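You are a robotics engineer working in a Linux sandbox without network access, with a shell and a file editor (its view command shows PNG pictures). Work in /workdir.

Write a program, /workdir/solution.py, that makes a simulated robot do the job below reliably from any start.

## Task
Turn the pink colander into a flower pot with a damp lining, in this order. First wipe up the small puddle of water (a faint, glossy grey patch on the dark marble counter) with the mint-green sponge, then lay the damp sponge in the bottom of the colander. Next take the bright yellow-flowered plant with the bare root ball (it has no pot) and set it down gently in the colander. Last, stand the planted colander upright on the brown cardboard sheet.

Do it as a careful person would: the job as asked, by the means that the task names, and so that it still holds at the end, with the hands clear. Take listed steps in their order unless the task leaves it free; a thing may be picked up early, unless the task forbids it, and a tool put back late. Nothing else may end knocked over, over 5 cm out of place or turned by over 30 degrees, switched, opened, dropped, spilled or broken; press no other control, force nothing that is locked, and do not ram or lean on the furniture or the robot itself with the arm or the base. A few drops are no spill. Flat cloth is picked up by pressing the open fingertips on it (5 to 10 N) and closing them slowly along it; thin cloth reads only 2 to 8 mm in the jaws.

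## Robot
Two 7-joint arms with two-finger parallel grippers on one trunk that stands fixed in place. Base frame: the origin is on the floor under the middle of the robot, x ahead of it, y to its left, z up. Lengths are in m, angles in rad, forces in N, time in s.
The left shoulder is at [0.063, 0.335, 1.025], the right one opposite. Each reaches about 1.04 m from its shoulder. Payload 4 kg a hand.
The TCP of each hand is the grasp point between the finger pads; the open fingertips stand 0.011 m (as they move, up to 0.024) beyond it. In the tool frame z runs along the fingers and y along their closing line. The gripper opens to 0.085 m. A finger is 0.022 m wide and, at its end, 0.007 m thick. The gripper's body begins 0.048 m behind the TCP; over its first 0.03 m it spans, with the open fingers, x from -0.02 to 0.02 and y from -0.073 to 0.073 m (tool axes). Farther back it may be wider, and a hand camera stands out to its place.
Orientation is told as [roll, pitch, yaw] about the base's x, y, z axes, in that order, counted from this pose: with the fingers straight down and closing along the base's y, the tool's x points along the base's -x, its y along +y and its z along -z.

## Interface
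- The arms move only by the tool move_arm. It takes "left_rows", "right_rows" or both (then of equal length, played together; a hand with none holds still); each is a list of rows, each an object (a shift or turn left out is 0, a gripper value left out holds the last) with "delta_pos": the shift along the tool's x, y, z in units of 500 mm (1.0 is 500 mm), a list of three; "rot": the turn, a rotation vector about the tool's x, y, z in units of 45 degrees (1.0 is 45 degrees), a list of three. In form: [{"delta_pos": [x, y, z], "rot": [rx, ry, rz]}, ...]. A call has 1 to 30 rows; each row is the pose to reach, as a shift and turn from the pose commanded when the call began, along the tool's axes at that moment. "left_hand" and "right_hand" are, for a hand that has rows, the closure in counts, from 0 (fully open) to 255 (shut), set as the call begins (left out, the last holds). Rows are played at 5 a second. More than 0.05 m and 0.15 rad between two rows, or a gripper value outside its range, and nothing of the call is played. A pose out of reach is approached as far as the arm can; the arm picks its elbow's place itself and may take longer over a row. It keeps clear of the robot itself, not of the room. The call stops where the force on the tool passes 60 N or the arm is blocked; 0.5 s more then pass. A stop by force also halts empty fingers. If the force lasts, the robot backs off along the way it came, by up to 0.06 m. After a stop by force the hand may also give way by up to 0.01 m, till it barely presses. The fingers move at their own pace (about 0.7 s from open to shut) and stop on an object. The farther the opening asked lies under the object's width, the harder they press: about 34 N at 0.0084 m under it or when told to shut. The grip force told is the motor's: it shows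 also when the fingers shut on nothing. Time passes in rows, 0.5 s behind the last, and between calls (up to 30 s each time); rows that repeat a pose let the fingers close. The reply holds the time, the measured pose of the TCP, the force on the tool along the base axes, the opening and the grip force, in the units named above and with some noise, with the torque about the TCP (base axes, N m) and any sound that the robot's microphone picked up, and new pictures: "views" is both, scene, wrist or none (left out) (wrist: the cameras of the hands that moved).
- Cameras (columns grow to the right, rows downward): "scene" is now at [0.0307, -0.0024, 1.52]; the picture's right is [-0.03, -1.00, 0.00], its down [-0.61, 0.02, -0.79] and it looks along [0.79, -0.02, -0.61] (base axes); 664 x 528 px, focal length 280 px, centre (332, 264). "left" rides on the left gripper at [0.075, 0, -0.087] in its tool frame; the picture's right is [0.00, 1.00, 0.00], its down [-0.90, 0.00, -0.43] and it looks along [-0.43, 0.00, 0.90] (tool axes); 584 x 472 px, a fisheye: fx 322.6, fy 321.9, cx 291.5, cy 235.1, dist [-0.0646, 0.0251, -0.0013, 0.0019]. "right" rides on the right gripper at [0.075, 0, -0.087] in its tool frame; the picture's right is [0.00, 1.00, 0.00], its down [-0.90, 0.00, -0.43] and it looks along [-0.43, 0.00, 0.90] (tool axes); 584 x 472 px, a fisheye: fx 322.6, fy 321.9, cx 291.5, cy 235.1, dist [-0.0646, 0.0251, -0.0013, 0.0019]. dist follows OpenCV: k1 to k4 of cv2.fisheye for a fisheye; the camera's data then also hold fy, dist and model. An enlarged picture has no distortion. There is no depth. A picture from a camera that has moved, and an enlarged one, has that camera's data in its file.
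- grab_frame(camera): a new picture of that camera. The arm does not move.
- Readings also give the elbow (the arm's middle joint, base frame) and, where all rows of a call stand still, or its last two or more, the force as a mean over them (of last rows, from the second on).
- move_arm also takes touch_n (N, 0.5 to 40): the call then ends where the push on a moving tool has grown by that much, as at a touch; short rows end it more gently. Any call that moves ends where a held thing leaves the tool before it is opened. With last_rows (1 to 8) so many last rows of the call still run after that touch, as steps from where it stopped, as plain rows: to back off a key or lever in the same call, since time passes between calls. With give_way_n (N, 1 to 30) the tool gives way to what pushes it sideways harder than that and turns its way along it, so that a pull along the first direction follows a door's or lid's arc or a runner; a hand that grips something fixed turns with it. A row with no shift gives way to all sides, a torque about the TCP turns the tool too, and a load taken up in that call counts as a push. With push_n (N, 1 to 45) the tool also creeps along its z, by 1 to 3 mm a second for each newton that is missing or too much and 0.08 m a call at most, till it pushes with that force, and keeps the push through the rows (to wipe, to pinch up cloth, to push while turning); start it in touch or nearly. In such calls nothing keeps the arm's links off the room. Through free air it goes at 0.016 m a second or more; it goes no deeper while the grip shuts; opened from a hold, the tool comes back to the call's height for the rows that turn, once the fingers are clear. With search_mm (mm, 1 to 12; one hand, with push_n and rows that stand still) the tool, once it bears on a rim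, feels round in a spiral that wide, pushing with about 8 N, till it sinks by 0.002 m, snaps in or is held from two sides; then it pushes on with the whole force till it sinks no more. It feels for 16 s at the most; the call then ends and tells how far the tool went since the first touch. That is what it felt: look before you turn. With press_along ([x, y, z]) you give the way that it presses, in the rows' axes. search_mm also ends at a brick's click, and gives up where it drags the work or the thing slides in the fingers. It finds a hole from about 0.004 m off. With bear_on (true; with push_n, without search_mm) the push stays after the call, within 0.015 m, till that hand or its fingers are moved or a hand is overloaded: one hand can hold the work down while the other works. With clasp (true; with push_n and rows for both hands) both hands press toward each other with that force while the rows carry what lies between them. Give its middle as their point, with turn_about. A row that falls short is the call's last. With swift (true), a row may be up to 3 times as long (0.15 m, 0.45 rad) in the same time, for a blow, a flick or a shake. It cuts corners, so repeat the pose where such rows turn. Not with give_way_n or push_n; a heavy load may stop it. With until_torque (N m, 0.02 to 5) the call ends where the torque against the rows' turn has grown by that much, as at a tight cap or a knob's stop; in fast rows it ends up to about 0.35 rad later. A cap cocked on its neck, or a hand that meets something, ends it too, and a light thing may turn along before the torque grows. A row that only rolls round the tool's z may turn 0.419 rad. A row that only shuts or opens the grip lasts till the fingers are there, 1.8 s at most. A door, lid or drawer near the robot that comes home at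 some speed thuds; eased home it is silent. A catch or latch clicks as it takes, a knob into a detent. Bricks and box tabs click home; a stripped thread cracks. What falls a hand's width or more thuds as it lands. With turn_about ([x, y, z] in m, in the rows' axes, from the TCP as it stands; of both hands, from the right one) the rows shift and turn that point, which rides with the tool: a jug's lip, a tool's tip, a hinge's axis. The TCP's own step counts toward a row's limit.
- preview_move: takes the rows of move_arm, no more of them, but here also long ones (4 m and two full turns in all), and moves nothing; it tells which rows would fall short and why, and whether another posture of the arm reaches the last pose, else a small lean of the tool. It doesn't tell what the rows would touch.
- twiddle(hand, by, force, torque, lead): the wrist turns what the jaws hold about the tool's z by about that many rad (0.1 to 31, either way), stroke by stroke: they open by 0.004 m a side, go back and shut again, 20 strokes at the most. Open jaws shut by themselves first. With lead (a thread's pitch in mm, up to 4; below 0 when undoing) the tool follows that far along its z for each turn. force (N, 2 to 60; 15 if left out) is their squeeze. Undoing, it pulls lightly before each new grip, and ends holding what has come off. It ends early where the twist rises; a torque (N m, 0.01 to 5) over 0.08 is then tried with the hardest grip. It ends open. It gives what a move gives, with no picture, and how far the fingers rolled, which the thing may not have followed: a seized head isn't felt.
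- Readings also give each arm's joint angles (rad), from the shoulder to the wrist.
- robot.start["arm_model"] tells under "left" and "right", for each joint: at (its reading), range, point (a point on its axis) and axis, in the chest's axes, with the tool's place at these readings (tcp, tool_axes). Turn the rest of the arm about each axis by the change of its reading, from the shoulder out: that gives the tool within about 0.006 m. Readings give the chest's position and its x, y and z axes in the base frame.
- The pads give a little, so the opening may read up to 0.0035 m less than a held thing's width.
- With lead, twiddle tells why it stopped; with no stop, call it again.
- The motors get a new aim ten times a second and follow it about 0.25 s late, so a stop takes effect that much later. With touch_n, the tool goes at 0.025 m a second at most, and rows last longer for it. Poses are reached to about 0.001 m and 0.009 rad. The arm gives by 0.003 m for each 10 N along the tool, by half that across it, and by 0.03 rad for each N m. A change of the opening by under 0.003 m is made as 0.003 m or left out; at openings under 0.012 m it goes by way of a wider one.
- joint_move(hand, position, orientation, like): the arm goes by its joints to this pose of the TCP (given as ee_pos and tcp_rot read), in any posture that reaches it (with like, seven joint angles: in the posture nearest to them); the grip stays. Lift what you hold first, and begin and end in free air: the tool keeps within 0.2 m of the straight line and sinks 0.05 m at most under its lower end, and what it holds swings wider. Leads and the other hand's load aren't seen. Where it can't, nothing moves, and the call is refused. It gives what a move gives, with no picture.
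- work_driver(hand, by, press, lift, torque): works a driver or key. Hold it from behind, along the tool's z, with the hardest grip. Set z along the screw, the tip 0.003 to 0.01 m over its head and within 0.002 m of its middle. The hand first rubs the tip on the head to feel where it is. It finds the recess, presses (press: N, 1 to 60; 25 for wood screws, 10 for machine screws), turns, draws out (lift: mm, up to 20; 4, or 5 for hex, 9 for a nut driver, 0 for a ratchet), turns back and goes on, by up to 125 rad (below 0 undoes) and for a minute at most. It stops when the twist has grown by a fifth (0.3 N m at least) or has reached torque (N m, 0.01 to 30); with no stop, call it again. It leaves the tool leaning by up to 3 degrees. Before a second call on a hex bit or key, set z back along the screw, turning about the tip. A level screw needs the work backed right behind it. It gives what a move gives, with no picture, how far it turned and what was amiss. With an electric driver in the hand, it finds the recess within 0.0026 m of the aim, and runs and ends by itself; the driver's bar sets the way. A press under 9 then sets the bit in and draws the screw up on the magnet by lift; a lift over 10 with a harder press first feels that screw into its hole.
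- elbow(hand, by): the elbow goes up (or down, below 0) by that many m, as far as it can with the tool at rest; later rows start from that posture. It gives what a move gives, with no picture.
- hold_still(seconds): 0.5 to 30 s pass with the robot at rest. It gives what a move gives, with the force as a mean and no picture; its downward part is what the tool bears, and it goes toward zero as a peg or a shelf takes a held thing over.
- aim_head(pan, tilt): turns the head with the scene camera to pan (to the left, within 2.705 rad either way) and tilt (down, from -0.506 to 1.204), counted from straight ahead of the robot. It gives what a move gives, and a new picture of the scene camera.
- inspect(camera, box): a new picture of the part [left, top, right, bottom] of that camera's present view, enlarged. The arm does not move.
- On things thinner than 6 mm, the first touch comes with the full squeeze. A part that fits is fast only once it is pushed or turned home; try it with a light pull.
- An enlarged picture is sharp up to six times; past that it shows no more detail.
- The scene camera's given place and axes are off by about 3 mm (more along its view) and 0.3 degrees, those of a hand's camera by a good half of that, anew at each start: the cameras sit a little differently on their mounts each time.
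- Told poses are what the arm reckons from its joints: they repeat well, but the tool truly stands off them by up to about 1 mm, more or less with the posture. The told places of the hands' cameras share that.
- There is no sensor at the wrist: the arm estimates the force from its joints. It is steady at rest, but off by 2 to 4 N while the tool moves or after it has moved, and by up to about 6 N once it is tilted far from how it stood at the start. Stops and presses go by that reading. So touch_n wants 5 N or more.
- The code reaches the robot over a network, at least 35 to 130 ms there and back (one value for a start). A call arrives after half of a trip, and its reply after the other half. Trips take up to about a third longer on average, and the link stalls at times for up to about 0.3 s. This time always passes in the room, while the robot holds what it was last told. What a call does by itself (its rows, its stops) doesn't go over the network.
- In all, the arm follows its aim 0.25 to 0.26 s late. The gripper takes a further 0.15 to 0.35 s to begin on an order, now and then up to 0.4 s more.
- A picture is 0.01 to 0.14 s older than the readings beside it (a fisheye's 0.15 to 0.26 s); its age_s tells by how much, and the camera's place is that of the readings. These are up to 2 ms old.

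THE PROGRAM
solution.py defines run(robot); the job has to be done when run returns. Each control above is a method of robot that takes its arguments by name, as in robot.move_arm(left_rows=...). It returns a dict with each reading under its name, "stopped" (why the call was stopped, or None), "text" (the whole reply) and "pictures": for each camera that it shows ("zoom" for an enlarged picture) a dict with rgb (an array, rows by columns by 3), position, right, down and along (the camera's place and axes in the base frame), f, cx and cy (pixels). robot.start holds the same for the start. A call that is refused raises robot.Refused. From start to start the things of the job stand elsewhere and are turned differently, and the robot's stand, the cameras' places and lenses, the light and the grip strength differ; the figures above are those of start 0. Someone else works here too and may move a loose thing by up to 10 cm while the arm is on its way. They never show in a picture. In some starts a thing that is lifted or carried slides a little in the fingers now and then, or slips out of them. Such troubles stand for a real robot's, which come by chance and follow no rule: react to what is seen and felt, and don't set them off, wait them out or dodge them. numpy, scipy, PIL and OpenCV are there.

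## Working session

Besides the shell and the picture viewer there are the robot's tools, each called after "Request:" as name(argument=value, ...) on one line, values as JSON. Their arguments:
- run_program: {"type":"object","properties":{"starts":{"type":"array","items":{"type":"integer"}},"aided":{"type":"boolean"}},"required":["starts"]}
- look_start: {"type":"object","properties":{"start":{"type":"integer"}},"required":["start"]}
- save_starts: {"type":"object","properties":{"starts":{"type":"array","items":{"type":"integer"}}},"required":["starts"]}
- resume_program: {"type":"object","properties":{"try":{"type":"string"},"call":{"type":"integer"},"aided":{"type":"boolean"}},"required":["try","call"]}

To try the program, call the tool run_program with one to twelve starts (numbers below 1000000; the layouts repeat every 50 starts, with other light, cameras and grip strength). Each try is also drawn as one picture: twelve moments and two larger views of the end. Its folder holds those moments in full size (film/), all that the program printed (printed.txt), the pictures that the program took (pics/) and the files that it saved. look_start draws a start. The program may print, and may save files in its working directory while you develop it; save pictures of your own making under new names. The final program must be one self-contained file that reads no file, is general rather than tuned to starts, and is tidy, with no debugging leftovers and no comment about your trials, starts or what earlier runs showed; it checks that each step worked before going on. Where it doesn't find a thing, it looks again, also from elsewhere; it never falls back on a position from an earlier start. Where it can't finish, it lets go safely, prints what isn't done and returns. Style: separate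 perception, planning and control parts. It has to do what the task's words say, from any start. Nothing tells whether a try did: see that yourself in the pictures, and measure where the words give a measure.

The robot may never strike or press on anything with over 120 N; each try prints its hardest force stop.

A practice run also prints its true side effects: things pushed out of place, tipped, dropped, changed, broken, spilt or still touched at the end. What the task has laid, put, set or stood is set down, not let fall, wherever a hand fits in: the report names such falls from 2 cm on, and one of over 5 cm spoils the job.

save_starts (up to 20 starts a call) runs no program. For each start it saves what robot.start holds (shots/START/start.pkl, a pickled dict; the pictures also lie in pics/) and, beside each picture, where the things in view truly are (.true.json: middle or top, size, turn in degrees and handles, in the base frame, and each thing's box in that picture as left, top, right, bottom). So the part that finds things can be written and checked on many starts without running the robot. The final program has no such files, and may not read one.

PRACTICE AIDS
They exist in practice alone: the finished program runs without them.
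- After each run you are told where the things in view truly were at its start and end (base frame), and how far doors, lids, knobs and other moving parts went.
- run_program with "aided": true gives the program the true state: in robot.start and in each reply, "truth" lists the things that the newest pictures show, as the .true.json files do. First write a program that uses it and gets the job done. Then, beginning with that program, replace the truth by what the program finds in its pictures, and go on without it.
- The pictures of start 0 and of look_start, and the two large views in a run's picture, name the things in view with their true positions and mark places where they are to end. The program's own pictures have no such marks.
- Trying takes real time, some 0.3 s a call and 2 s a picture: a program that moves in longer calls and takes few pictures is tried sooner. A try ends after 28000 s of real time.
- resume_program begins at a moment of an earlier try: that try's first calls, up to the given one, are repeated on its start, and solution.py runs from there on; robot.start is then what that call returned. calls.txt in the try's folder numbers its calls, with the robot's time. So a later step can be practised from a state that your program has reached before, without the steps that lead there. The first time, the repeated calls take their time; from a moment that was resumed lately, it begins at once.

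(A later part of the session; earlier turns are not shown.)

```bash
cd /workdir/work; cat src/e_job.py
```

```text
# ------------------------------------------------------------------ the job

ATTEMPTS = 15
SPONGE_SQUEEZE, BALL_SQUEEZE = 0.052, 0.070     # openings asked of the jaws
BALL_PRELOAD = 0.003    # the jaws hold the tapered ball this far under its width, so that they cannot squeeze it out


@dataclass
class Load:
    """What a hand holds, and the hand's way from free air to where it can set that down again."""
    thing: str
    side: str
    way: list = ()
    pitch: float = 0.0              # of the plant away from the hand, as it was gripped
    width: float = None             # of the root ball, where it was gripped
    slide: Callable = None          # measures how the root ball has moved in the jaws since


class Job:
    """The steps of the job. Each looks before it acts, checks what it did, and raises Setback otherwise."""

    def __init__(self, robot):
        self.rig = Rig(robot)
        self.load = None
        self.puddle = self.colander = self.plant = self.sheet = None
        self.dry = self.lined = self.planted = False
        self.upset = False              # the last step was broken off
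        self.lining_yaw = None          # of the sponge, as long as it is known to lie squarely in the colander
        self.bench = None               # where the colander was lined
        self.head_error = np.zeros(3)   # of the scene camera at the colander, as a hand's camera shows it

    def next_step(self):
        """Look at the counter and tell which step is due; None once the job is done."""
        if self.upset:
            self.retreat()
            self.upset = False
        self.survey()
        if not self.dry:
            return self.wipe
        if not self.lined:
            return self.line
        self.sheet = self.search('cardboard sheet', find_sheet)
        self.locate_plant()
        self.planted = self.plant.tilt < UPRIGHT and gap(self.plant.ball, self.colander.place) < RIM_RADIUS
        if self.planted:
            return None if on_sheet(self.sheet, self.colander.place, FOOT_RADIUS + 0.015) else self.stand
        if self.colander.place[0] > self.bench[0] + 0.12:
            return self.fetch
        if self.plant.tilt > UPRIGHT:
            return self.raise_plant
        return self.line if self.lining_yaw is None else self.pot

    def left_to_do(self):
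        steps = ['wipe up the puddle', 'lay the sponge in the colander', 'set the plant in the colander',
                 'stand the colander on the cardboard']
        return steps[self.dry + self.lined + self.planted:]

    # ---- letting go

    def put_down(self, rest):
        """Lower what the hand holds toward that pose until it bears, and leave it the way that the hand came."""
        rig, side, way = self.rig, self.load.side, self.load.way
        if rig.pose(side).point[2] > rest.point[2] + 0.05:
            rig.move(side, rest.shifted(0.04 * UP), step=0.012, spin=0.05)
        rig.feel(side, rest.shifted(-0.008 * UP), touch=9)
        rig.grip(side, JAW_SPAN)
        self.load = None
        rig.move(side, *way[-2::-1], step=0.008)

    def put_plant_down(self):
        """Stand the held plant on the counter; the hand makes up for any pitch of the plant in the jaws."""
        rig, side, rest = self.rig, self.load.side, self.load.way[-1]
        if gap(rig.pose(side).point, rest.point) > 0.03:
            rig.move(side, cradled(rig.pose(side), 0.0), cradled(rest), spin=0.05)
        if rig.pose(side).point[2] > rest.point[2] + 0.1:
            rig.move(side, rest.shifted(0.09 * UP).tipped(CRADLE))
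        if self.holds_plant():
            slide = self.load.slide and self.load.slide()
            pitch = self.load.pitch + (np.radians(5) if slide is None else slide[2])
            self.put_down(rest.tipped(np.clip(pitch, 0, np.radians(14))))

    def retreat(self):
        """After a setback: set down anything but the sponge, and draw the hands out of the work."""
        if self.load and self.load.thing == 'colander':
            self.set_colander_down()
        elif self.load and self.load.thing == 'plant' and self.holds_plant():
            self.put_plant_down()
        for side in SHOULDER:
            pose = self.rig.pose(side)
            if pose.point[2] < CARRY_HEIGHT + 0.01:
                self.rig.play(side, [pose.backed(0.06).shifted(0.04 * UP)], 0.012)

    def lay_sponge_back(self):
        if self.load and self.load.thing == 'sponge':
            self.rig.travel(self.load.side, self.load.way[0], self.posts())
            self.put_down(self.load.way[-1])

    def give_up(self):
        """Leave the hands empty and clear, as far as that can be done safely."""
        for act in (self.retreat, self.lay_sponge_back, self.clear_hands):
            try:
                act()
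            except Setback as setback:
                print(f'Setback: {setback}.')

    # ---- looking

    def posts(self):
        return (colander_posts(self.colander) if self.colander else []) + (plant_posts(self.plant) if self.plant else [])

    def free_hands(self):
        return [side for side in SHOULDER if self.load is None or side != self.load.side]

    def views(self):
        """Ever more views of the counter: from the head, then from the free hands."""
        for pan in (0.0, 0.45, -0.45):
            yield self.rig.look_round(pan)
        for side in self.free_hands():
            for direction in (0.0, -0.7 * OUTWARD[side]):
                self.rig.travel(side, outstretched(side, direction, 0.5, 1.27, 0.75), self.posts())
                view = self.rig.look(side)
                self.rig.park(side, self.posts())
                yield view

    def search(self, name, finder):
        for view in self.views():
            found = finder(view)
            if found is not None:
                return found
        raise Setback(f'the {name} was not found')

    def clear_hands(self):
        for side in self.free_hands():
            self.rig.park(side, self.posts())
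            self.rig.open(side)

    def survey(self):
        """Clear the view, and find the colander and the plant, which the arms have to go round."""
        self.clear_hands()
        floor = self.colander.place[2] if self.colander else COUNTER
        rough = self.search('colander', lambda view: find_rim(view, floor=floor))
        view = self.rig.zoom(rough + 0.1 * UP, 0.18)
        place = find_rim(view, rough, floor)
        place = rough if place is None else place
        self.colander = Spot(place - self.head_error, find_handles(view, place))
        bloom = find_bloom(self.rig.overview)
        self.plant = None if bloom is None else Plant(bloom - BLOOM_REACH * UP, UP)

    def locate_colander(self, side):
        """The colander's exact place, from a hand over it."""
        expected = self.colander.place
        place = find_rim(self.rig.look(side), expected, expected[2])
        if place is None or gap(place, expected) > 0.022:
            raise Setback('the colander has been moved')
        self.colander.place = place
        return place

    def watch_counter(self, side, point):
        """Two views of a place on the counter, from the head and from that hand."""
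        heading = bearing(point - SHOULDER[side]) - 0.35 * OUTWARD[side]
        lookout = Pose(point - 0.22 * level(heading) + 0.17 * UP, hand_axes(heading, np.radians(36)))
        self.rig.travel(side, lookout, self.posts())
        return [self.rig.zoom(point, 0.17), self.rig.look(side)]

    def inspect_puddle(self, view):
        """The puddle that this view shows, if it also looks wet from nearby; or None."""
        for rough in wet_patches([view]):
            if wet_patches([view, self.rig.zoom(rough, 0.17)], rough):
                side = min(SHOULDER, key=lambda arm: gap(SHOULDER[arm], rough))
                patches = wet_patches(self.watch_counter(side, rough), rough)
                self.rig.park(side, self.posts())
                if patches:
                    return patches[0]
        return None

    # ---- the sponge

    def locate_sponge(self, view, near=None):
        """The sponge on the counter or in the colander."""
        inside = find_sponge(view, self.colander.place, COUNTER + LINING_HEIGHT)
        if inside is not None and gap(inside.place, self.colander.place) < 0.07:
            return inside
        return find_sponge(view, near)

    def take_sponge(self):
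        rig = self.rig
        sponge = self.search('sponge', self.locate_sponge)
        inside = sponge.place[2] > COUNTER
        plan = plan_sponge_grasp(sponge, [] if inside else self.posts())
        if plan is None:
            raise Setback('no hand can get at the sponge')
        side, grasp = plan
        rig.travel(side, grasp.backed(0.15), self.posts())
        for height in (0.06, 0.03):
            seen = self.locate_sponge(rig.look(side), sponge.place)
            if seen is None or gap(seen.place, sponge.place) > 0.025:
                raise Setback('the sponge is no longer where it was seen')
            grasp = Pose(seen.place + SPONGE_GRIP * UP, turn('z', wrap(seen.yaw - sponge.yaw, np.pi)) @ grasp.axes)
            sponge = seen
            rig.move(side, grasp.backed(height), step=0.018)
        if rig.feel(side, grasp) and rig.pose(side).point[2] > grasp.point[2] + (0.025 if inside else 0.008):
            raise Setback('the fingers landed on the sponge')
        self.load = Load('sponge', side, [grasp.backed(0.14), grasp])
        rig.grip(side, SPONGE_SQUEEZE)
        rig.move(side, grasp.shifted((0.14 if inside else 0.04) * UP), step=0.014)
        self.check_sponge()

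    def check_sponge(self):
        side = self.load.side
        if not sponge_in_jaws(self.rig.look(side), self.rig.pose(side)):
            self.load = None
            raise Setback('the sponge is not in the hand')

    def wipe(self):
        rig = self.rig
        if self.puddle is None:
            self.puddle = self.search('puddle', self.inspect_puddle)
        if self.load is None:
            self.take_sponge()
        side = self.load.side
        ends = plan_stroke(side, self.puddle, self.posts())
        if ends is None:
            raise Setback('there is no room to wipe')
        across = 0.012 * ends[0].axes[:, 0]
        corners = [ends[0].shifted(across), ends[1].shifted(across), ends[1].shifted(-across), ends[0].shifted(-across)]
        rig.travel(side, corners[0].shifted(0.06 * UP), self.posts())
        rig.move(side, corners[0].shifted(0.025 * UP))
        self.check_sponge()
        if not rig.feel(side, corners[0].shifted(-0.008 * UP), touch=5):
            raise Setback('the sponge did not meet the counter')
        z = rig.pose(side).point[2]
        stopped = rig.play(side, [corner.raised_to(z) for corner in corners[1:]], 0.012, push_n=5)
        if stopped:
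            raise Setback(stopped)
        rig.move(side, rig.pose(side).shifted(0.06 * UP), step=0.015)
        self.check_sponge()
        rest = wet_patches(self.watch_counter(side, self.puddle), self.puddle, size=0.014)
        if rest:
            self.puddle = rest[0]
            raise Setback('some water is left')
        self.dry = True

    def line(self):
        rig = self.rig
        if self.load is None:
            self.take_sponge()
        side = self.load.side
        heading = plan_release_heading('right', self.colander)
        if heading is None:
            raise Setback('the colander is out of reach')
        above = min((Pose(self.colander.place + 0.2 * UP, hand_axes(heading + half)) for half in (0, np.pi)),
                    key=lambda pose: twist(side, pose))
        rig.travel(side, above, self.posts())
        self.check_sponge()
        expected = self.colander.place
        place = self.locate_colander(side)
        self.head_error = self.head_error + expected - place
        down = Pose(place + (LINING_HEIGHT + SPONGE_GRIP) * UP, above.axes)
        rig.move(side, down.shifted(0.09 * UP), down.shifted(0.02 * UP), step=0.015)
        rig.feel(side, down.shifted(-0.012 * UP), touch=5)
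        rig.grip(side, SPONGE_WIDTH + 0.012)
        self.load = None
        rig.move(side, down.shifted(0.04 * UP), down.shifted(0.135 * UP), step=0.02)
        lining = find_sponge(rig.look(side), place, COUNTER + LINING_HEIGHT)
        if lining is None or gap(lining.place, place) > 0.01 or abs(wrap(lining.yaw - heading, np.pi)) > 0.3:
            raise Setback('the sponge does not lie squarely in the bottom of the colander')
        self.lined, self.lining_yaw, self.bench = True, lining.yaw, place

    # ---- the plant

    def inspect_plant(self, view):
        """The plant that this view shows, from a closer look by the head and one by a hand; or None."""
        rig = self.rig
        near = find_crown(view)
        plan = None if near is None else plan_lookout(near, rig.overview.origin)
        if plan is None:
            return None
        side, lookout = plan
        from_head = rig.zoom(near, 0.32)
        rig.travel(side, lookout, self.posts())
        from_hand = rig.look(side)
        rig.park(side, self.posts())
        return find_plant([from_head, from_hand], near, self.colander.place)

    def locate_plant(self):
        plant = self.search('plant', self.inspect_plant)
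        if plant.tilt < UPRIGHT and gap(plant.ball, self.colander.place) > RIM_RADIUS:
            floor = self.sheet.place[2] if on_sheet(self.sheet, plant.ball, 0.0) else COUNTER
            plant = Plant(at_height(plant.ball, floor + BALL_HEIGHT / 2), UP)
        self.plant = plant

    def take_plant(self, side, heading, flatter=0.0):
        """Lift the plant by its root ball."""
        rig = self.rig
        rig.travel(side, ball_way(self.plant, heading, flatter)[0], self.posts())
        for _ in range(2):
            plant, fit = fit_ball(rig.look(side), self.plant)
            if fit < (0.3 if plant.tilt > UPRIGHT else 0.4):
                raise Setback('the plant is no longer where it was seen')
            if plant.tilt > UPRIGHT:
                heading += bearing(plant.axis) - bearing(self.plant.axis)
            self.plant, way = plant, ball_way(plant, heading, flatter)
            rig.move(side, way[1])
        rig.move(side, *way[2:], step=0.007)
        self.load = Load('plant', side, way, flatter)
        if not self.grip_ball():
            raise Setback('the jaws missed the root ball')
        first, grasp = rig.look(side), rig.pose(side)
        self.load.width = rig.opening(side)
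        self.load.slide = lambda: ball_slide(first, rig.look(side), plant, grasp)
        rig.move(side, grasp.shifted(0.012 * UP), step=0.005)
        rig.move(side, *lift_way(plant, grasp), step=0.016)

    def grip_ball(self):
        """Close the jaws on the root ball and ease them; tells whether there is a ball between them."""
        rig, side = self.rig, self.load.side
        rig.grip(side, BALL_SQUEEZE)
        if rig.opening(side) < BALL_SQUEEZE + BALL_PRELOAD:
            self.load = None
            rig.grip(side, JAW_SPAN)
            return False
        rig.grip(side, rig.opening(side) - BALL_PRELOAD)
        return True

    def holds_plant(self):
        """Whether the root ball still keeps the jaws apart; in doubt they are closed anew."""
        return self.rig.opening(self.load.side) > self.rig.asked[self.load.side] + 0.0012 or self.grip_ball()

    def check_plant(self):
        if not self.holds_plant():
            raise Setback('the plant is not in the hand')
        slide = self.load.slide()
        same_width = abs(self.rig.opening(self.load.side) - self.load.width) < 0.0003
        if not (same_width if slide is None else fit_for_planting(slide)):
            raise Setback('the plant has slid in the jaws')

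    def raise_plant(self):
        """Take up the fallen plant, and stand it on a bare place."""
        inside = gap(self.plant.ball, self.colander.place) < RIM_RADIUS
        for side, heading, flatter in plan_fallen_grasps(self.plant, (wall_posts if inside else colander_posts)(self.colander)):
            plan = plan_standing_place(side, bare_places(self.rig.overview, self.plant), self.colander)
            if plan is not None:
                break
        else:
            raise Setback('no hand can get at the fallen plant')
        if inside:
            self.lining_yaw = None
        self.take_plant(side, heading, flatter)
        self.load.way = ball_way(*plan)
        self.rig.travel(side, cradled(self.load.way[-1]), colander_posts(self.colander), HAND_WITH_PLANT)
        self.plant = plan[0]
        self.put_plant_down()

    def pot(self):
        rig, side = self.rig, 'right'
        approach = plan_standing_grasp(self.plant, colander_posts(self.colander))
        if approach is None:
            raise Setback('the hand cannot get at the root ball')
        heading = plan_release_heading(side, self.colander, self.lining_yaw)
        if heading is None:
            raise Setback('the colander is out of reach')
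        release = release_pose(self.colander, heading)
        self.take_plant(side, approach)
        self.check_plant()
        rig.move(side, plan_hover(side, rig.pose(side), release), step=0.022, spin=0.05)
        self.check_plant()
        seen = self.colander.place + self.head_error
        if colander_strays(rig.zoom(seen + 0.08 * UP, 0.27), seen):
            raise Setback('the colander has been moved')
        rig.move(side, release.shifted(0.06 * UP), release.shifted(0.016 * UP), step=0.01, spin=0.04)
        if rig.feel(side, release):
            rig.feel(side, over_rim(release, rig.pose(side).point[2] - release.point[2]), step=0.002)
        if rig.pose(side).point[2] > release.point[2] + 0.004:
            raise Setback('the plant cannot be lowered onto the lining')
        self.check_plant()
        self.leave_plant()

    def leave_plant(self):
        """Open the jaws and draw them out of the colander, so slowly that the plant rights itself against the hand."""
        rig, side = self.rig, self.load.side
        clear = drawn_out(rig.pose(side))
        prop = clear.backed(0.032)
        load, self.load = self.load, None
        self.plant = resting_plant(self.colander.place, np.zeros(2), self.colander.place)
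        rig.grip(side, JAW_SPAN)
        rig.move(side, clear, prop, step=0.006, spin=0.03)
        rig.feel(side, prop.shifted(-0.02 * UP), step=0.002)      # a touch on the rim lets the plant settle
        rig.call('hold_still', seconds=1.0)
        rig.move(side, prop, clear.backed(0.05), step=0.004)
        if load.slide() is not None:
            self.load = load
            if self.grip_ball():
                raise Setback('the root ball has stuck in the jaws')
        rig.move(side, clear.backed(0.13), step=0.012)
        rig.move(side, clear.backed(0.13).shifted(0.1 * UP - 0.02 * level(bearing(clear.axes[:, 2]))))

    # ---- the colander

    def carry_colander(self, goal):
        """Take the colander by its wall, carry it just clear of the counter, and set it down at the goal."""
        rig = self.rig
        if self.colander.yaw is None:
            self.colander.yaw = bearing(self.colander.place - rig.overview.origin)
        plan = plan_colander_grasp(self.colander, goal, [] if self.planted else plant_posts(self.plant))
        if plan is None:
            raise Setback("no hand can get at the colander's wall")
        side, heading, roll = plan
        grasp = wall_pose(self.colander.place, heading, roll)
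        rig.grip(side, 0.045)
        rig.travel(side, grasp.backed(0.12), self.posts())
        grasp = wall_pose(self.locate_colander(side), heading, roll)
        rig.move(side, grasp.backed(0.06), step=0.015)
        if rig.feel(side, grasp):
            raise Setback("the fingers met the colander's rim")
        self.load = Load('colander', side)
        rig.grip(side, 0.0)
        rig.move(side, grasp.shifted(0.018 * UP), step=0.004)
        if rig.opening(side) < 0.0015:
            raise Setback("the colander's wall is not in the jaws")
        down, _ = plan_set_down(side, goal, roll)
        rig.move(side, down.shifted(0.016 * UP), step=0.014, spin=0.04)
        rig.look(side) #DEV
        self.set_colander_down(goal[2])

    def set_colander_down(self, floor=COUNTER):
        rig, side = self.rig, self.load.side
        pose = rig.pose(side)
        rig.feel(side, pose.raised_to(floor + WALL_GRIP - 0.002), touch=9)
        rig.grip(side, 0.04)
        self.load, self.lining_yaw = None, None
        self.colander = Spot(at_height(pose.point + WALL_RADIUS * level(bearing(pose.axes[:, 2])), floor))
        self.plant = resting_plant(self.colander.place, np.zeros(2), self.colander.place)
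        rig.move(side, rig.pose(side).backed(0.08), step=0.012)

    def stand(self):
        self.carry_colander(self.sheet.place)

    def fetch(self):
        """Bring the colander back to where the hands can work in it."""
        self.carry_colander(self.bench)


def run(robot):
    job = Job(robot)
    tries = Counter()
    while True:
        step = job.next_step
        try:
            step = job.next_step()
            if step is None:
                print('The job is done.')
                return
            tries[step] += 1
            if tries[step] <= ATTEMPTS:
                step()
        except Setback as setback:
            print(f'Setback: {setback}.')
            job.upset = True
            print(f'   at {SPY.n} {SPY.tag}') #DEV
            tries[job.next_step] += step == job.next_step
        if max(tries.values()) > ATTEMPTS:
            job.give_up()
            print('Not done:', '; '.join(job.left_to_do()) + '.')
            return
```

```bash
cd /workdir/work; cat dev.py; cat x7.py; cat x10.py; cat t32.py; cat tr.py; ls; cat ../runs/051_start5/printed.txt
```

```text
# dev only
import json as _json, sys as _sys
class _Spy:
    def __init__(s, robot):
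        s.__dict__.update(_r=robot, log=[], truth={t['name']: t for t in robot.start.get('truth', [])}, tag='', n=0, steps=[], trace=open('trace.txt', 'w'))
    def __getattr__(s, k):
        f = getattr(s._r, k)
        if not callable(f) or k == 'Refused':
            return f
        def call(**kw):
            fr = _sys._getframe(1); names = []
            while fr:
                if isinstance(fr.f_locals.get('self'), Job): names.append(fr.f_code.co_name)
                fr = fr.f_back
            s.tag = '.'.join(names[::-1]).replace('next_step.', '')
            s.n += 1; s.steps.append(s.tag.split('.')[0])
            try: r = f(**kw)
            except s._r.Refused as e:
                print(s.n, s.tag, k, 'REFUSED', e, kw, file=s.trace, flush=True); raise
            for t in r.get('truth', []):
                s.truth[t['name']] = t
            o = [s.n, r.get('t'), s.tag, k]
            for h in ('left', 'right'):
                if h + '_rows' in kw or kw.get('hand') == h:
                    o += [h[0], r.get(h + '_ee_pos'), 'F', r.get(h + '_wrist_force'), 'w', r.get(h + '_grip_width'), 'g', r.get(h + '_gripper_force'), 'q', np.round(r.get(h + '_joint angles', 0), 1).tolist()]
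            if k in ('move_arm', 'joint_move'):
                o += ['|'] + [f"{n[:2]}{t['centre']} {t.get('yaw', '')} t{t.get('tilt', '')}" for n, t in s.truth.items() if n in {'survey': [], 'wipe': ['mint sponge'], 'line': ['mint sponge', 'colander']}.get(s.tag.split('.')[0], ['colander', 'yellow kalanchoe'])]
            if r.get('stopped'): o += ['STOP', r['stopped'][:90]]
            if 'sound' in str(list(r)): o += [v for kk, v in r.items() if 'sound' in kk]
            print(*o, file=s.trace, flush=True)
            for cam, p in (r.get('pictures') or {}).items():
                s.log.append(dict(cam=cam, of=kw.get('camera', cam), tag=s.tag, n=s.n, t=r.get('t'), pos=[float(x) for x in p['position']], f=float(p['f']), truth=dict(s.truth),
                                  state={k: v for k, v in r.items() if k.endswith(('ee_pos', 'tcp_rot', 'grip_width'))}))
            if r.get('pictures'):
                _json.dump(s.log, open('piclog.json', 'w'))
            return r
        return call
_run = run
_seen = []
def print(*a, **k):
    import builtins
    if 'file' in k: return builtins.print(*a, **k)
    if str(a[0]).startswith('   at'):
        if _seen.count(_seen[-1]) < 3: builtins.print(_seen[-1][9:].replace('; the commanded pose is now the measured one', ''), a[0].strip())
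    elif str(a[0]).startswith('Setback'): _seen.append(a[0])
    else: builtins.print(*a, **k)
def run(robot):
    global SPY
    SPY = _Spy(robot)
    _run(SPY)
    T = SPY.truth
    print('steps', *[k for k, _ in __import__('itertools').groupby(t for t in SPY.steps if t in ('wipe', 'line', 'pot', 'raise_plant', 'stand', 'fetch', 'retreat', 'give_up', 'survey')) if k != 'survey'])
    if T: print('END', *[f"{n[:3]}{T[n]['centre']} t{T[n].get('tilt')}" for n in ('mint sponge', 'colander', 'yellow kalanchoe')])

_init = Job.__init__
def _preset(self, robot):
    _init(self, robot)
    self.dry = self.lined = True
    self.rig.look_round()
    T = SPY.truth
    self.bench = at_height(T['colander']['centre'], COUNTER)
    C = np.array(T['mint sponge']['corners']) if 'mint sponge' in T else None
    self.lining_yaw = np.radians(55)
    if C is not None:
        self.lining_yaw = bearing(max([C[1] - C[0], C[2] - C[1]], key=np.linalg.norm))
    self.head_error = find_rim(self.rig.zoom(self.bench + 0.1 * UP, 0.18), self.bench) - self.bench
Job.__init__ = _preset

# harness: drop the plant once or twice from the carry, at a random place and lean
_pot = Job.pot
_rng = None
def _drop_pot(self):
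    global _rng
    if _rng is None:
        _rng = np.random.default_rng(int(1e4 * abs(self.colander.place[0] + self.plant.ball[1])) + 1)
        self.drops = 0
    if self.drops >= 2:
        return _pot(self)
    self.drops += 1
    rig, side = self.rig, 'right'
    approach = plan_standing_grasp(self.plant, colander_posts(self.colander))
    heading = plan_release_heading(side, self.colander, self.lining_yaw)
    release = release_pose(self.colander, heading)
    self.take_plant(side, approach)
    start = rig.pose(side)
    goal = start.toward(plan_hover(side, start, release), _rng.uniform(0, 1))
    rig.move(side, goal, step=0.022, spin=0.05)
    lean = _rng.choice([-50, -40, -30])
    rig.play(side, [goal.tipped(np.radians(lean))], 0.02, 0.08)
    rig.call('move_arm', right_rows=[{'delta_pos': [0, 0, -0.02 * k]} for k in (0, 0, 0, 0, 0, 1, 2, 3, 4)], right_hand=0)
    rig.asked[side] = JAW_SPAN
    rig.look(side)
    print('dropped at', goal.point.round(2), lean, SPY.truth['yellow kalanchoe']['centre'], SPY.truth['yellow kalanchoe']['tilt'])
    raise Setback('harness drop')
_drop_pot.__code__ = _drop_pot.__code__.replace(co_name='pot')
Job.pot = _drop_pot
import sys
from data import *
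P=pics('/workdir/runs/'+sys.argv[1]); L=json.load(open('/workdir/runs/'+sys.argv[1]+'/piclog.json'))
P=[p for p in P if int(sys.argv[2])<=int(os.path.basename(p['file'])[:3])<=int(sys.argv[3]) and p['cam']!='scene' and (len(sys.argv)<5 or any(k in p['tag'] for k in sys.argv[4].split(',')))]
print(len(P))
sheet([np.clip(p['rgb']*1.2,0,255) for p in P[:24]],6,320,[os.path.basename(p['file'])[:3]+p['tag'][-24:] for p in P])
import sys,glob,re
# tr.py run start from to
d=glob.glob(f'/workdir/runs/{sys.argv[1]}_start{sys.argv[2]}')[0]
a=int(sys.argv[3]);b=int(sys.argv[4]) if len(sys.argv)>4 else 999
for l in open(d+'/trace.txt'):
    if l.startswith("slide"): continue
    n=int(l.split()[0])
    if a<=n<=b and ('move_arm' in l or 'joint_move' in l or 'elbow' in l):
        l=l.replace('move_arm ','').replace(', ',' ')
        l=re.sub(r'(?<![0-9])0\.','.',l)
        l=re.sub(r'stopped in row (\d+) \(\w+ hand\):',r'r\1',l)
        print(l.strip()[:250])
a.png
a.py
aid.py
b.png
build.sh
data.py
dev.py
e1.py
e2.py
e3.py
e4.py
e5.py
ed.py
geo.py
handles.pkl
kin.py
lib0.py
m.py
m0.png
m12.png
m18.png
m24.png
m6.png
mont.py
pairs.pkl
rel.sh
see.py
src
src_023
src_031
src_046
src_old
st.py
stf.py
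t1.py
t10.py
t11.py
t12.py
t13.py
t14.py
t15.py
t16.py
t17.py
t18.py
t19.py
t2.py
t20.py
t21.py
t22.py
t23.py
t24.py
t25.py
t26.py
t27.py
t28.py
t29.py
t3.py
t30.py
t31.py
t32.py
t4.py
t5.py
t6.py
t7.py
t8.py
t9.py
t_plan.py
t_see.py
tr.py
x1.py
x10.py
x2.py
x3.py
x4.py
x5.py
x6.py
x7.py
x8.py
x9.py
dropped at [0.58 0.1  1.13] -30 [0.575, 0.089, 1.203] 24
harness drop. at 75 pot
dropped at [ 0.57 -0.11  1.13] -50 [0.567, -0.122, 1.071] 28
harness drop. at 115 pot
stopped in row 12 (right hand): the held thing left the tool. at 118 retreat.put_plant_down
the right hand fell short of [ 0.545 -0.156  0.993]. at 142 raise_plant.take_plant
the right hand fell short of [ 0.502 -0.164  1.004]. at 170 raise_plant.take_plant
the plant was not found. at 233 locate_plant.search.inspect_plant
the sponge is no longer where it was seen. at 367 line.take_sponge
the sponge is no longer where it was seen. at 383 line.take_sponge
Not done: set the plant in the colander; stand the colander on the cardboard.
steps wipe line pot retreat pot retreat raise_plant retreat raise_plant retreat stand fetch raise_plant line retreat line retreat line retreat line retreat line retreat line retreat line retreat line retreat line retreat line retreat line retreat line retreat line retreat line retreat
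END min[0.54, -0.22, 0.971] tNone col[0.558, -0.185, 0.976] t0 yel[0.571, 0.19, 1.023] t0
```

```bash
cd /workdir/work; python tr.py 051 5 105 175 | cut -c1-230; python t32.py 051_start5 0 999 take_sponge,line
```

```text
105 209.4 pot.take_plant r [.5632 .3086 .9617] F [1.9 1.9 -1.8] w .0852 g .1 q [.9 .9 -.0 1.6 -.3 -.5 .2] | co[.557 -.184 .976] -3.0 t0 ye[.598 .341 1.023] 147.0 t0
106 213.3 pot.take_plant r [.607 .3509 .9533] F [1.3 2.1 -2.9] w .0852 g .0 q [.9 1.0 .0 1.3 -.3 -.4 .3] | co[.557 -.184 .976] -3.0 t0 ye[.603 .345 1.025] 147.0 t3
107 215.1 pot.take_plant.grip_ball r [.6068 .351 .9541] F [1.0 1.5 -2.2] w .0804 g 31.6 q [.9 1.0 .0 1.3 -.3 -.4 .3] | co[.557 -.184 .976] -3.0 t0 ye[.604 .345 1.025] 147.0 t3
108 216.4 pot.take_plant.grip_ball r [.6067 .3509 .9539] F [1.3 1.5 -.2] w .0804 g 21.3 q [.9 1.0 .0 1.3 -.3 -.4 .3] | co[.557 -.184 .976] -3.0 t0 ye[.603 .344 1.025] 147.0 t3
110 217.8 pot.take_plant r [.6068 .3506 .9648] F [.3 .3 -3.9] w .0804 g 20.9 q [1.0 .9 .0 1.3 -.4 -.4 .3] | co[.557 -.184 .976] -3.0 t0 ye[.604 .344 1.035] 147.0 t3
111 221.6 pot.take_plant r [.6071 .3512 1.1311] F [1.1 3.4 -6.3] w .0804 g 20.7 q [.9 .8 -.0 1.3 -.3 -.6 .2] | co[.557 -.184 .976] -3.0 t0 ye[.589 .329 1.196] 146.0 t15
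112 227.0 pot r [.5711 -.1097 1.1305] F [1.1 2.9 -6.1] w .0804 g 21.0 q [-.2 .4 -.1 2.2 1.1 -1.2 -.5] | co[.557 -.184 .976] -3.0 t0 ye[.556 -.134 1.196] 154.0 t15
113 230.1 pot r [.5686 -.1098 1.1302] F [1.6 .7 -3.6] w .0804 g 21.4 q [.2 .2 .0 1.5 2.6 -.9 -2.1] | co[.557 -.184 .976] -3.0 t0 ye[.589 -.085 1.194] 153.0 t35
114 232.7 pot r [.5543 -.1294 1.1624] F [1.8 2.1 -.8] w .0852 g .0 q [.2 .2 .1 1.5 2.6 -1.0 -2.1] | co[.556 -.178 .976] -8.0 t0 ye[.567 -.122 1.071] 163.0 t28
116 234.6 retreat.holds_plant.grip_ball r [.5546 -.13 1.1647] F [-.1 1.1 2.1] w .0765 g 25.5 q [.2 .2 .1 1.5 2.6 -1.1 -2.1] | co[.556 -.178 .976] -8.0 t0 ye[.57 -.124 1.071] 165.0 t28
117 236.3 retreat.holds_plant.grip_ball r [.5544 -.1301 1.1648] F [.7 2.4 -2.5] w .0759 g 19.7 q [.2 .2 .1 1.5 2.6 -1.1 -2.1] | co[.556 -.178 .976] -8.0 t0 ye[.569 -.124 1.071] 165.0 t28
118 239.2 retreat.put_plant_down r [.5719 .0409 1.127] F [1.8 1.8 -2.6] w .0732 g .1 q [.3 .3 -.1 1.7 2.2 -.4 -1.9] | co[.565 -.146 .999] -2.0 t25 ye[.554 -.038 1.053] 158.0 t57 STOP r12 the held thing left the tool; the commanded
119 240.6 retreat.holds_plant.grip_ball r [.572 .0408 1.1269] F [2.4 2.0 -1.5] w .0708 g .3 q [.3 .3 -.1 1.7 2.2 -.4 -1.9] | co[.565 -.145 .999] -2.0 t25 ye[.554 -.038 1.052] 158.0 t57
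120 242.5 retreat.holds_plant.grip_ball r [.5719 .0408 1.127] F [2.1 2.0 -1.4] w .0852 g .0 q [.3 .3 -.1 1.7 2.2 -.4 -1.9] | co[.565 -.147 .999] -2.0 t24 ye[.554 -.04 1.053] 158.0 t56
121 245.1 retreat r [.5404 .0026 1.2011] F [1.6 3.3 -2.1] w .0852 g .1 q [.4 .1 -.0 1.7 2.4 -.6 -2.2] | co[.564 -.184 .976] -2.0 t0 ye[.502 -.131 1.043] 108.0 t43
122 247.5 survey.clear_hands joint_move r [.6895 -.2683 1.4118] F [1.8 2.9 -.7] w .0852 g .1 q [.1 .0 .1 1.6 1.8 -.1 -1.7] |
123 250.0 survey.clear_hands joint_move r [.5823 -.6067 1.4948] F [1.2 3.2 -.9] w .0852 g .0 q [-.3 -.0 .0 1.5 1.3 .4 -1.2] |
124 253.8 survey.clear_hands joint_move r [.216 -.7019 1.3554] F [-.2 .9 2.0] w .0852 g .1 q [-1.0 -.2 .0 1.3 .2 1.4 -.2] |
125 255.3 survey.clear_hands joint_move r [.2187 -.6856 1.2803] F [.1 1.3 .7] w .0852 g .1 q [-1.1 -.1 .0 1.2 .0 1.6 .0] |
131 262.3 locate_plant.search.inspect_plant joint_move l [.4002 .4427 1.2941] F [-.2 -1.4 -1.7] w .0852 g .1 q [-.8 -.1 -.0 1.3 -.5 1.6 .8] | co[.564 -.184 .976] -2.0 t0 ye[.502 -.131 1.043] 108.0 t43
132 265.3 locate_plant.search.inspect_plant joint_move l [.457 .1924 1.2798] F [-.9 -.5 -.8] w .0852 g .0 q [-.4 .1 -.1 1.4 -1.0 1.7 1.6] | co[.564 -.184 .976] -2.0 t0 ye[.502 -.131 1.043] 108.0 t43
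134 268.5 locate_plant.search.inspect_plant joint_move l [.4012 .4418 1.2932] F [-.7 .0 -.7] w .0852 g .1 q [-.7 -.1 .0 1.3 -.5 1.6 .8] | co[.564 -.184 .976] -2.0 t0 ye[.502 -.131 1.043] 108.0 t43
135 271.6 locate_plant.search.inspect_plant joint_move l [.2178 .6862 1.2799] F [-.9 -.7 -.4] w .0852 g .0 q [-1.1 -.1 .1 1.2 .0 1.6 -.0] | co[.564 -.184 .976] -2.0 t0 ye[.502 -.131 1.043] 108.0 t43
136 283.7 raise_plant.take_plant joint_move r [.4866 -.521 1.2298] F [-1.2 .5 .1] w .0852 g .0 q [-.5 .3 .0 1.0 -.2 1.7 1.2] | co[.564 -.184 .976] -2.0 t0 ye[.502 -.131 1.043] 108.0 t43
137 287.9 raise_plant.take_plant joint_move r [.5749 -.1878 1.1634] F [.4 1.9 -.3] w .0852 g .0 q [.0 .6 -.0 .8 -.4 1.8 2.5] | co[.564 -.184 .976] -2.0 t0 ye[.502 -.131 1.043] 108.0 t43
139 290.4 raise_plant.take_plant r [.5619 -.1813 1.0545] F [-.4 .4 1.1] w .0852 g .0 q [.0 .5 -.1 1.2 -.3 1.5 2.6] | co[.564 -.184 .976] -2.0 t0 ye[.502 -.131 1.043] 108.0 t43
141 291.4 raise_plant.take_plant r [.5613 -.1811 1.0477] F [.9 1.0 -.7] w .0852 g .1 q [.0 .6 -.1 1.2 -.3 1.5 2.7] | co[.564 -.184 .976] -2.0 t0 ye[.502 -.131 1.043] 108.0 t43
142 295.4 raise_plant.take_plant r [.5539 -.1604 1.0146] F [11.8 -6.2 31.1] w .0864 g 1.0 q [.0 .5 -.1 1.3 -.4 1.3 2.7] | co[.554 -.173 .976] -1.0 t0 ye[.501 -.13 1.055] 146.0 t35
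143 298.2 retreat r [.5512 -.1771 1.0887] F [.8 1.6 -.1] w .0852 g .0 q [.0 .5 -.1 1.1 -.3 1.6 2.6] | co[.55 -.172 .976] .0 t0 ye[.478 -.13 1.048] 124.0 t39
144 302.8 survey.clear_hands joint_move r [.4582 -.4987 1.2542] F [1.9 1.3 .4] w .0852 g .0 q [-.5 .1 .1 1.2 -.2 1.6 1.3] |
145 307.4 survey.clear_hands joint_move r [.2188 -.6858 1.2801] F [.2 1.9 .7] w .0852 g .1 q [-1.1 -.1 .1 1.2 .0 1.6 .0] |
151 314.4 locate_plant.search.inspect_plant joint_move l [.3922 .4425 1.2931] F [-.6 -.4 .1] w .0852 g .1 q [-.8 -.1 -.0 1.3 -.5 1.7 .8] | co[.55 -.172 .976] .0 t0 ye[.478 -.13 1.048] 124.0 t39
152 317.4 locate_plant.search.inspect_plant joint_move l [.4473 .1971 1.2803] F [.8 -.7 -.1] w .0852 g .1 q [-.4 .1 -.0 1.4 -1.0 1.7 1.6] | co[.55 -.172 .976] .0 t0 ye[.478 -.13 1.048] 124.0 t39
154 322.6 locate_plant.search.inspect_plant joint_move l [.2521 .6191 1.3203] F [-1.5 -.9 -.1] w .0852 g .1 q [-1.0 -.2 .1 1.2 -.1 1.6 .2] | co[.55 -.172 .976] .0 t0 ye[.478 -.13 1.048] 124.0 t39
155 323.9 locate_plant.search.inspect_plant joint_move l [.2188 .6865 1.2795] F [.2 -.9 -1.0] w .0852 g .0 q [-1.2 -.1 .0 1.2 -.0 1.6 .0] | co[.55 -.172 .976] .0 t0 ye[.478 -.13 1.048] 124.0 t39
159 332.9 locate_plant.search.inspect_plant joint_move l [.3943 .4422 1.2929] F [-.3 .1 -.9] w .0852 g .1 q [-.8 -.1 -.0 1.3 -.5 1.6 .8] | co[.55 -.172 .976] .0 t0 ye[.478 -.13 1.048] 124.0 t39
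160 336.0 locate_plant.search.inspect_plant joint_move l [.4487 .1955 1.2801] F [-.6 .1 -.4] w .0852 g .1 q [-.4 .1 -.0 1.4 -1.0 1.7 1.6] | co[.55 -.172 .976] .0 t0 ye[.478 -.13 1.048] 124.0 t39
162 339.3 locate_plant.search.inspect_plant joint_move l [.3953 .4413 1.2922] F [.9 -1.0 -1.2] w .0852 g .1 q [-.7 -.1 .0 1.3 -.5 1.6 .8] | co[.55 -.172 .976] .0 t0 ye[.478 -.13 1.048] 124.0 t39
163 342.3 locate_plant.search.inspect_plant joint_move l [.2183 .6867 1.2806] F [.1 -.2 -1.4] w .0852 g .0 q [-1.0 -.1 .1 1.2 .0 1.6 -.0] | co[.55 -.172 .976] .0 t0 ye[.478 -.13 1.048] 124.0 t39
164 354.4 raise_plant.take_plant joint_move r [.4924 -.5082 1.2302] F [-.6 .5 -.2] w .0852 g .1 q [-.5 .3 .0 1.0 -.2 1.7 1.3] | co[.55 -.172 .976] .0 t0 ye[.478 -.13 1.048] 124.0 t39
165 358.9 raise_plant.take_plant joint_move r [.5662 -.1638 1.1637] F [.4 1.1 1.5] w .0852 g .1 q [.1 .6 -.0 .7 -.4 1.9 2.6] | co[.55 -.172 .976] .0 t0 ye[.478 -.13 1.048] 124.0 t39
167 361.2 raise_plant.take_plant r [.5318 -.1867 1.0786] F [-.6 1.4 .1] w .0852 g .1 q [.1 .4 -.0 1.2 -.4 1.5 2.7] | co[.55 -.172 .976] .0 t0 ye[.478 -.13 1.048] 124.0 t39
169 362.6 raise_plant.take_plant r [.5161 -.1897 1.0587] F [1.7 .8 -.6] w .0852 g .2 q [.1 .4 -.0 1.4 -.4 1.4 2.7] | co[.55 -.172 .976] .0 t0 ye[.478 -.13 1.048] 124.0 t39
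170 366.5 raise_plant.take_plant r [.5105 -.1676 1.0191] F [12.6 -3.9 22.7] w .0861 g 1.1 q [.1 .4 -.0 1.5 -.4 1.2 2.7] | co[.533 -.165 .976] 1.0 t0 ye[.471 -.137 1.053] 166.0 t41
171 369.3 retreat r [.507 -.1852 1.0999] F [.4 1.7 -.8] w .0852 g .1 q [.1 .4 -.0 1.3 -.4 1.5 2.7] | co[.527 -.165 .976] 2.0 t0 ye[.463 -.137 1.052] 165.0 t42
172 374.0 survey.clear_hands joint_move r [.4357 -.4887 1.2506] F [1.6 .3 .8] w .0852 g .0 q [-.4 .0 .1 1.3 -.2 1.5 1.3] |
173 378.6 survey.clear_hands joint_move r [.2182 -.6859 1.2797] F [.5 .2 1.2] w .0852 g .0 q [-1.0 -.1 .1 1.2 .0 1.6 .0] |
20
```

View /workdir/work/a.png

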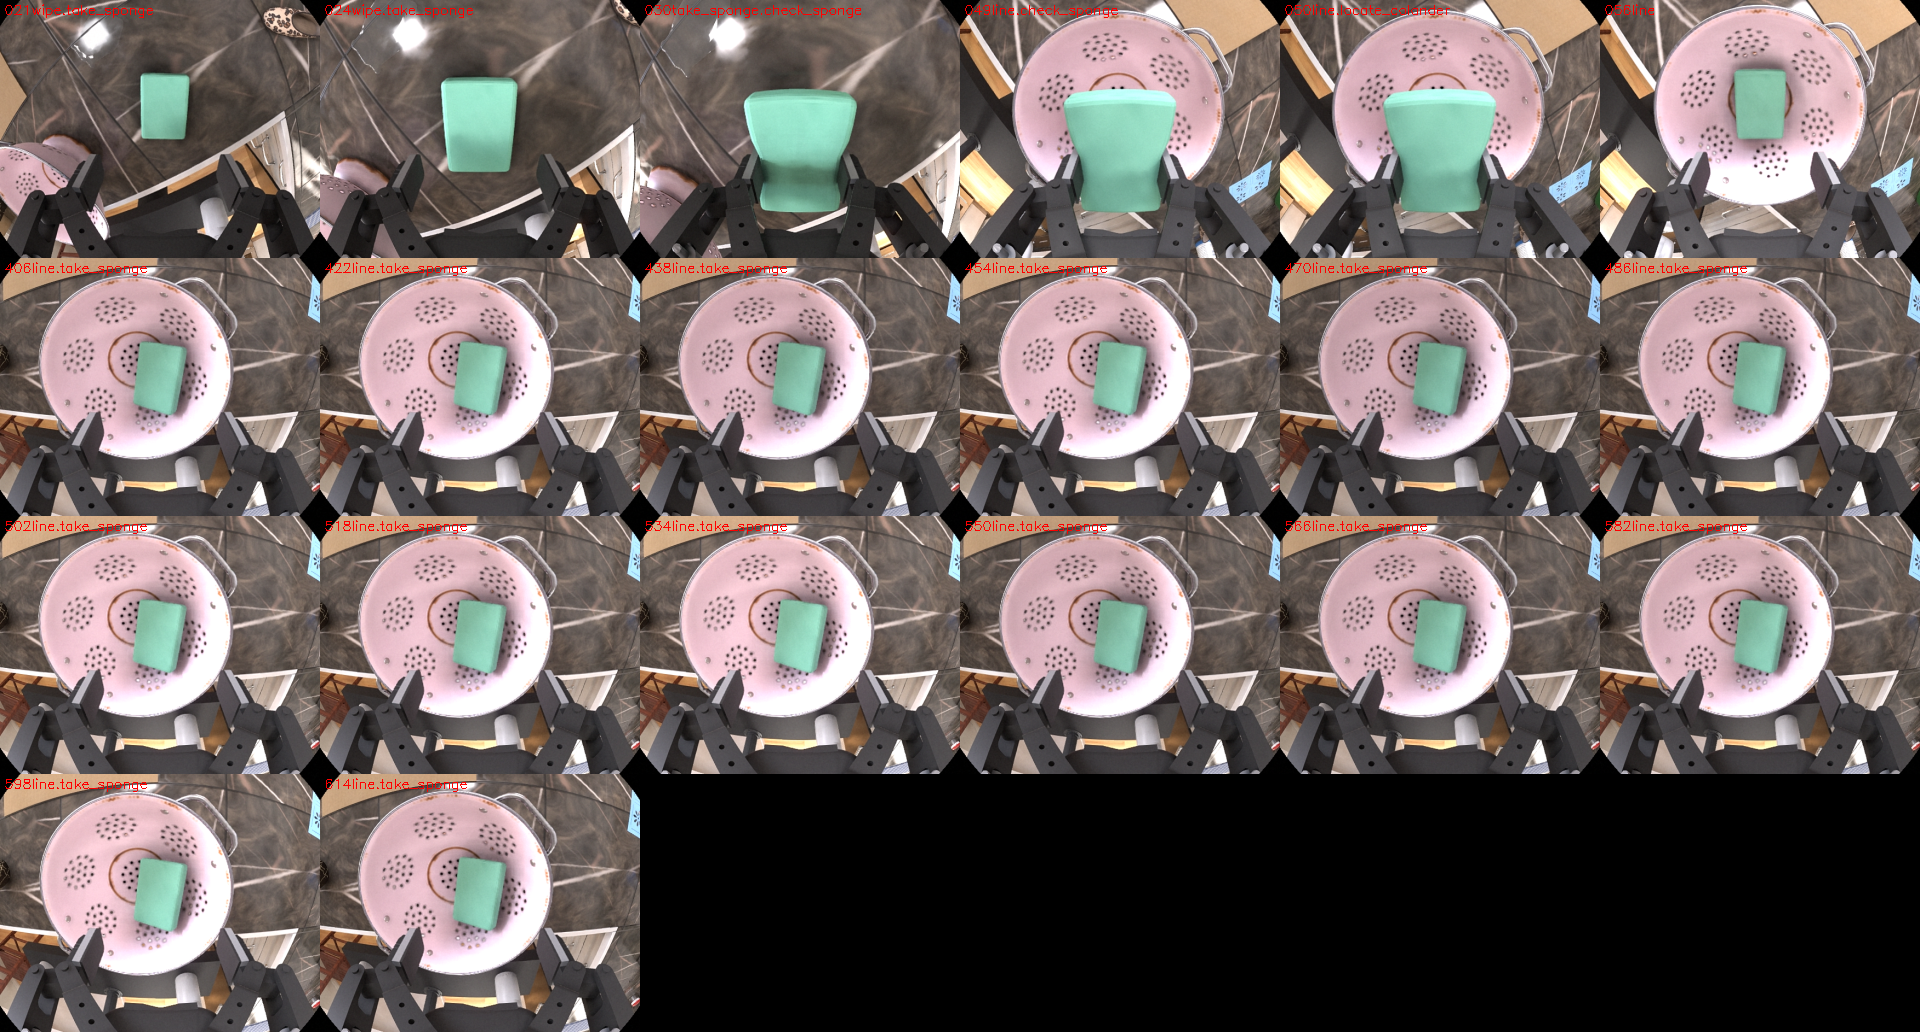

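```bash
cd /workdir/work; cat data.py see.py; grep -n "^3[5-8][0-9] " ../runs/051_start5/trace.txt | cut -c1-200 | head -24; ls ../runs/051_start5/pics | sed -n '1,400p' | awk -F_ '$1>=388 && $1<=410' | grep png
```

```text
import glob,json,os,sys,numpy as np,cv2
sys.path.insert(0,'/workdir/work')
from geo import load
def pics(d,tag=None,cam=None):
    f=[x for x in glob.glob(d+'/**/piclog.json',recursive=True)]
    if not f: return []
    L=json.load(open(f[0]));out=[];F=sorted(glob.glob(d+'/pics/*.json'));F=[x for x in F if '.true' not in x]
    J=[json.load(open(x)) for x in F];used=set()
    for e in L[::-1]:
        for i in range(len(F)-1,-1,-1):
            if i not in used and F[i].endswith('_'+e['cam']+'.json') and abs(J[i]['f']-e['f'])<.2 and np.allclose(J[i]['position'],e['pos'],atol=2e-4):
                used.add(i);e['file']=F[i][:-5]+'.png';break
    for e in L:
        if 'file' in e and (tag is None or e['tag']==tag or (tag.endswith('*') and e['tag'].startswith(tag[:-1]))) and (cam is None or e['cam']==cam):
            p=load(e['file']);p.update(truth=e['truth'],tag=e['tag'],state=e['state'],file=e['file'],run=os.path.basename(d),cam=e['cam']);out.append(p)
    return out
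def allpics(pat,tag=None,cam=None):
    out=[]
    for q in pat.split(','):
        for d in sorted(glob.glob(f'/workdir/runs/{q}*')): out+=pics(d,tag,cam)
    return out
def sheet(ims,n,w,names=None,path='/workdir/work/a.png'):
    L=[]
    h=int(w*ims[0].shape[0]/ims[0].shape[1])
    for i,im in enumerate(ims):
        im=np.ascontiguousarray(im)
        if im.ndim==2: im=np.dstack([im]*3)
        im=cv2.resize(im[...,::-1].astype(np.uint8),(w,h),interpolation=cv2.INTER_AREA)
        if names: cv2.putText(im,str(names[i]),(4,14),0,.45,(0,0,255),1)
        L.append(im)
    while len(L)%n:L.append(L[0]*0)
    cv2.imwrite(path,np.vstack([np.hstack(L[i:i+n]) for i in range(0,len(L),n)]))
exec(''.join(open('/workdir/work/src/'+f).read() for f in('a_head.py','b_see.py','c_plan.py')))
class SPY: trace=open('/dev/null','w')
404:350 784.3 survey.clear_hands joint_move r [0.5016, 0.0157, 1.1314] F [1.5, 3.5, -2.6] w 0.0852 g 0.0 q [0.9, 0.1, 0.0, 2.2, -0.6, -0.6, 0.3] |
405:351 787.8 survey.clear_hands joint_move r [0.5911, -0.3076, 1.2174] F [2.0, 3.2, -0.2] w 0.0852 g 0.0 q [0.0, -0.1, 0.0, 1.9, -0.4, 0.4, 0.2] |
406:352 791.3 survey.clear_hands joint_move r [0.2861, -0.5944, 1.2881] F [0.2, 0.6, 1.0] w 0.0852 g 0.0 q [-0.9, -0.3, 0.0, 1.5, -0.1, 1.3, 0.0] |
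407:353 792.7 survey.clear_hands joint_move r [0.2178, -0.6866, 1.2793] F [-0.5, 0.2, 1.2] w 0.0852 g 0.1 q [-1.1, -0.1, 0.1, 1.2, -0.0, 1.6, 0.0] |
408:354 793.8 survey.search.views aim_head
409:355 None survey inspect
411:356 795.2 search.views aim_head
412:357 796.5 locate_plant.search.views aim_head
413:358 None locate_plant.search.inspect_plant inspect
414:359 799.9 locate_plant.search.inspect_plant joint_move l [0.3414, 0.5385, 1.2923] F [-0.9, 0.3, -0.9] w 0.0852 g 0.0 q [-0.9, -0.1, 0.1, 1.3, -0.5, 1.7, 0.8] | co[0.558, -0.185, 0.976] -53.0 t0 ye
415:360 803.0 locate_plant.search.inspect_plant joint_move l [0.4469, 0.4494, 1.28] F [0.3, -1.5, -0.8] w 0.0852 g 0.0 q [-0.9, 0.2, 0.1, 1.3, -1.0, 1.8, 1.7] | co[0.558, -0.185, 0.976] -53.0 t0 ye[0.
416:361 None locate_plant.search.inspect_plant grab_frame
417:362 806.3 locate_plant.search.inspect_plant joint_move l [0.3392, 0.5386, 1.292] F [-0.2, -0.5, 0.5] w 0.0852 g 0.0 q [-1.0, -0.1, 0.1, 1.3, -0.5, 1.7, 0.8] | co[0.558, -0.185, 0.976] -53.0 t0 ye[
418:363 809.5 locate_plant.search.inspect_plant joint_move l [0.2189, 0.6855, 1.2802] F [0.1, 1.2, -0.7] w 0.0852 g 0.1 q [-1.1, -0.1, 0.1, 1.2, 0.0, 1.6, -0.0] | co[0.558, -0.185, 0.976] -53.0 t0 ye[
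420:364 811.2 line.take_sponge.search.views aim_head
421:365 814.0 line.take_sponge joint_move r [0.44, -0.522, 1.279] F [0.8, 0.1, 1.5] w 0.0852 g 0.0 q [-0.5, 0.1, -0.0, 1.1, 0.0, 1.6, -0.1] | mi[0.54, -0.22, 0.971]  t co[0.558, -0.185, 0.976] -53.0 t
422:366 817.1 line.take_sponge joint_move r [0.5634, -0.2223, 1.1257] F [-0.1, 0.1, 1.5] w 0.0852 g 0.0 q [0.2, 0.5, -0.0, 0.9, 0.0, 1.7, -0.2] | mi[0.54, -0.22, 0.971]  t co[0.558, -0.185, 0.976] -53
423:367 None line.take_sponge grab_frame
424:368 820.0 retreat move_arm r [0.5615, -0.2224, 1.2205] F [0.7, 1.5, 0.9] w 0.0852 g 0.0 q [0.2, 0.6, -0.2, 0.5, 0.1, 2.1, -0.2] | co[0.558, -0.185, 0.976] -53.0 t0 ye[0.571, 0.19, 1.023] 58.0 t0
425:369 824.2 survey.clear_hands joint_move r [0.2182, -0.6872, 1.2806] F [-0.2, -0.4, -0.1] w 0.0852 g 0.1 q [-1.2, -0.0, -0.0, 1.2, -0.0, 1.6, 0.0] |
426:370 825.2 survey.search.views aim_head
427:371 None survey inspect
429:372 826.7 search.views aim_head
430:373 827.9 locate_plant.search.views aim_head
393_scene.png
394_zoom.png
395_scene.png
396_scene.png
397_zoom.png
400_left.png
403_scene.png
406_right.png
409_scene.png
410_zoom.png
```

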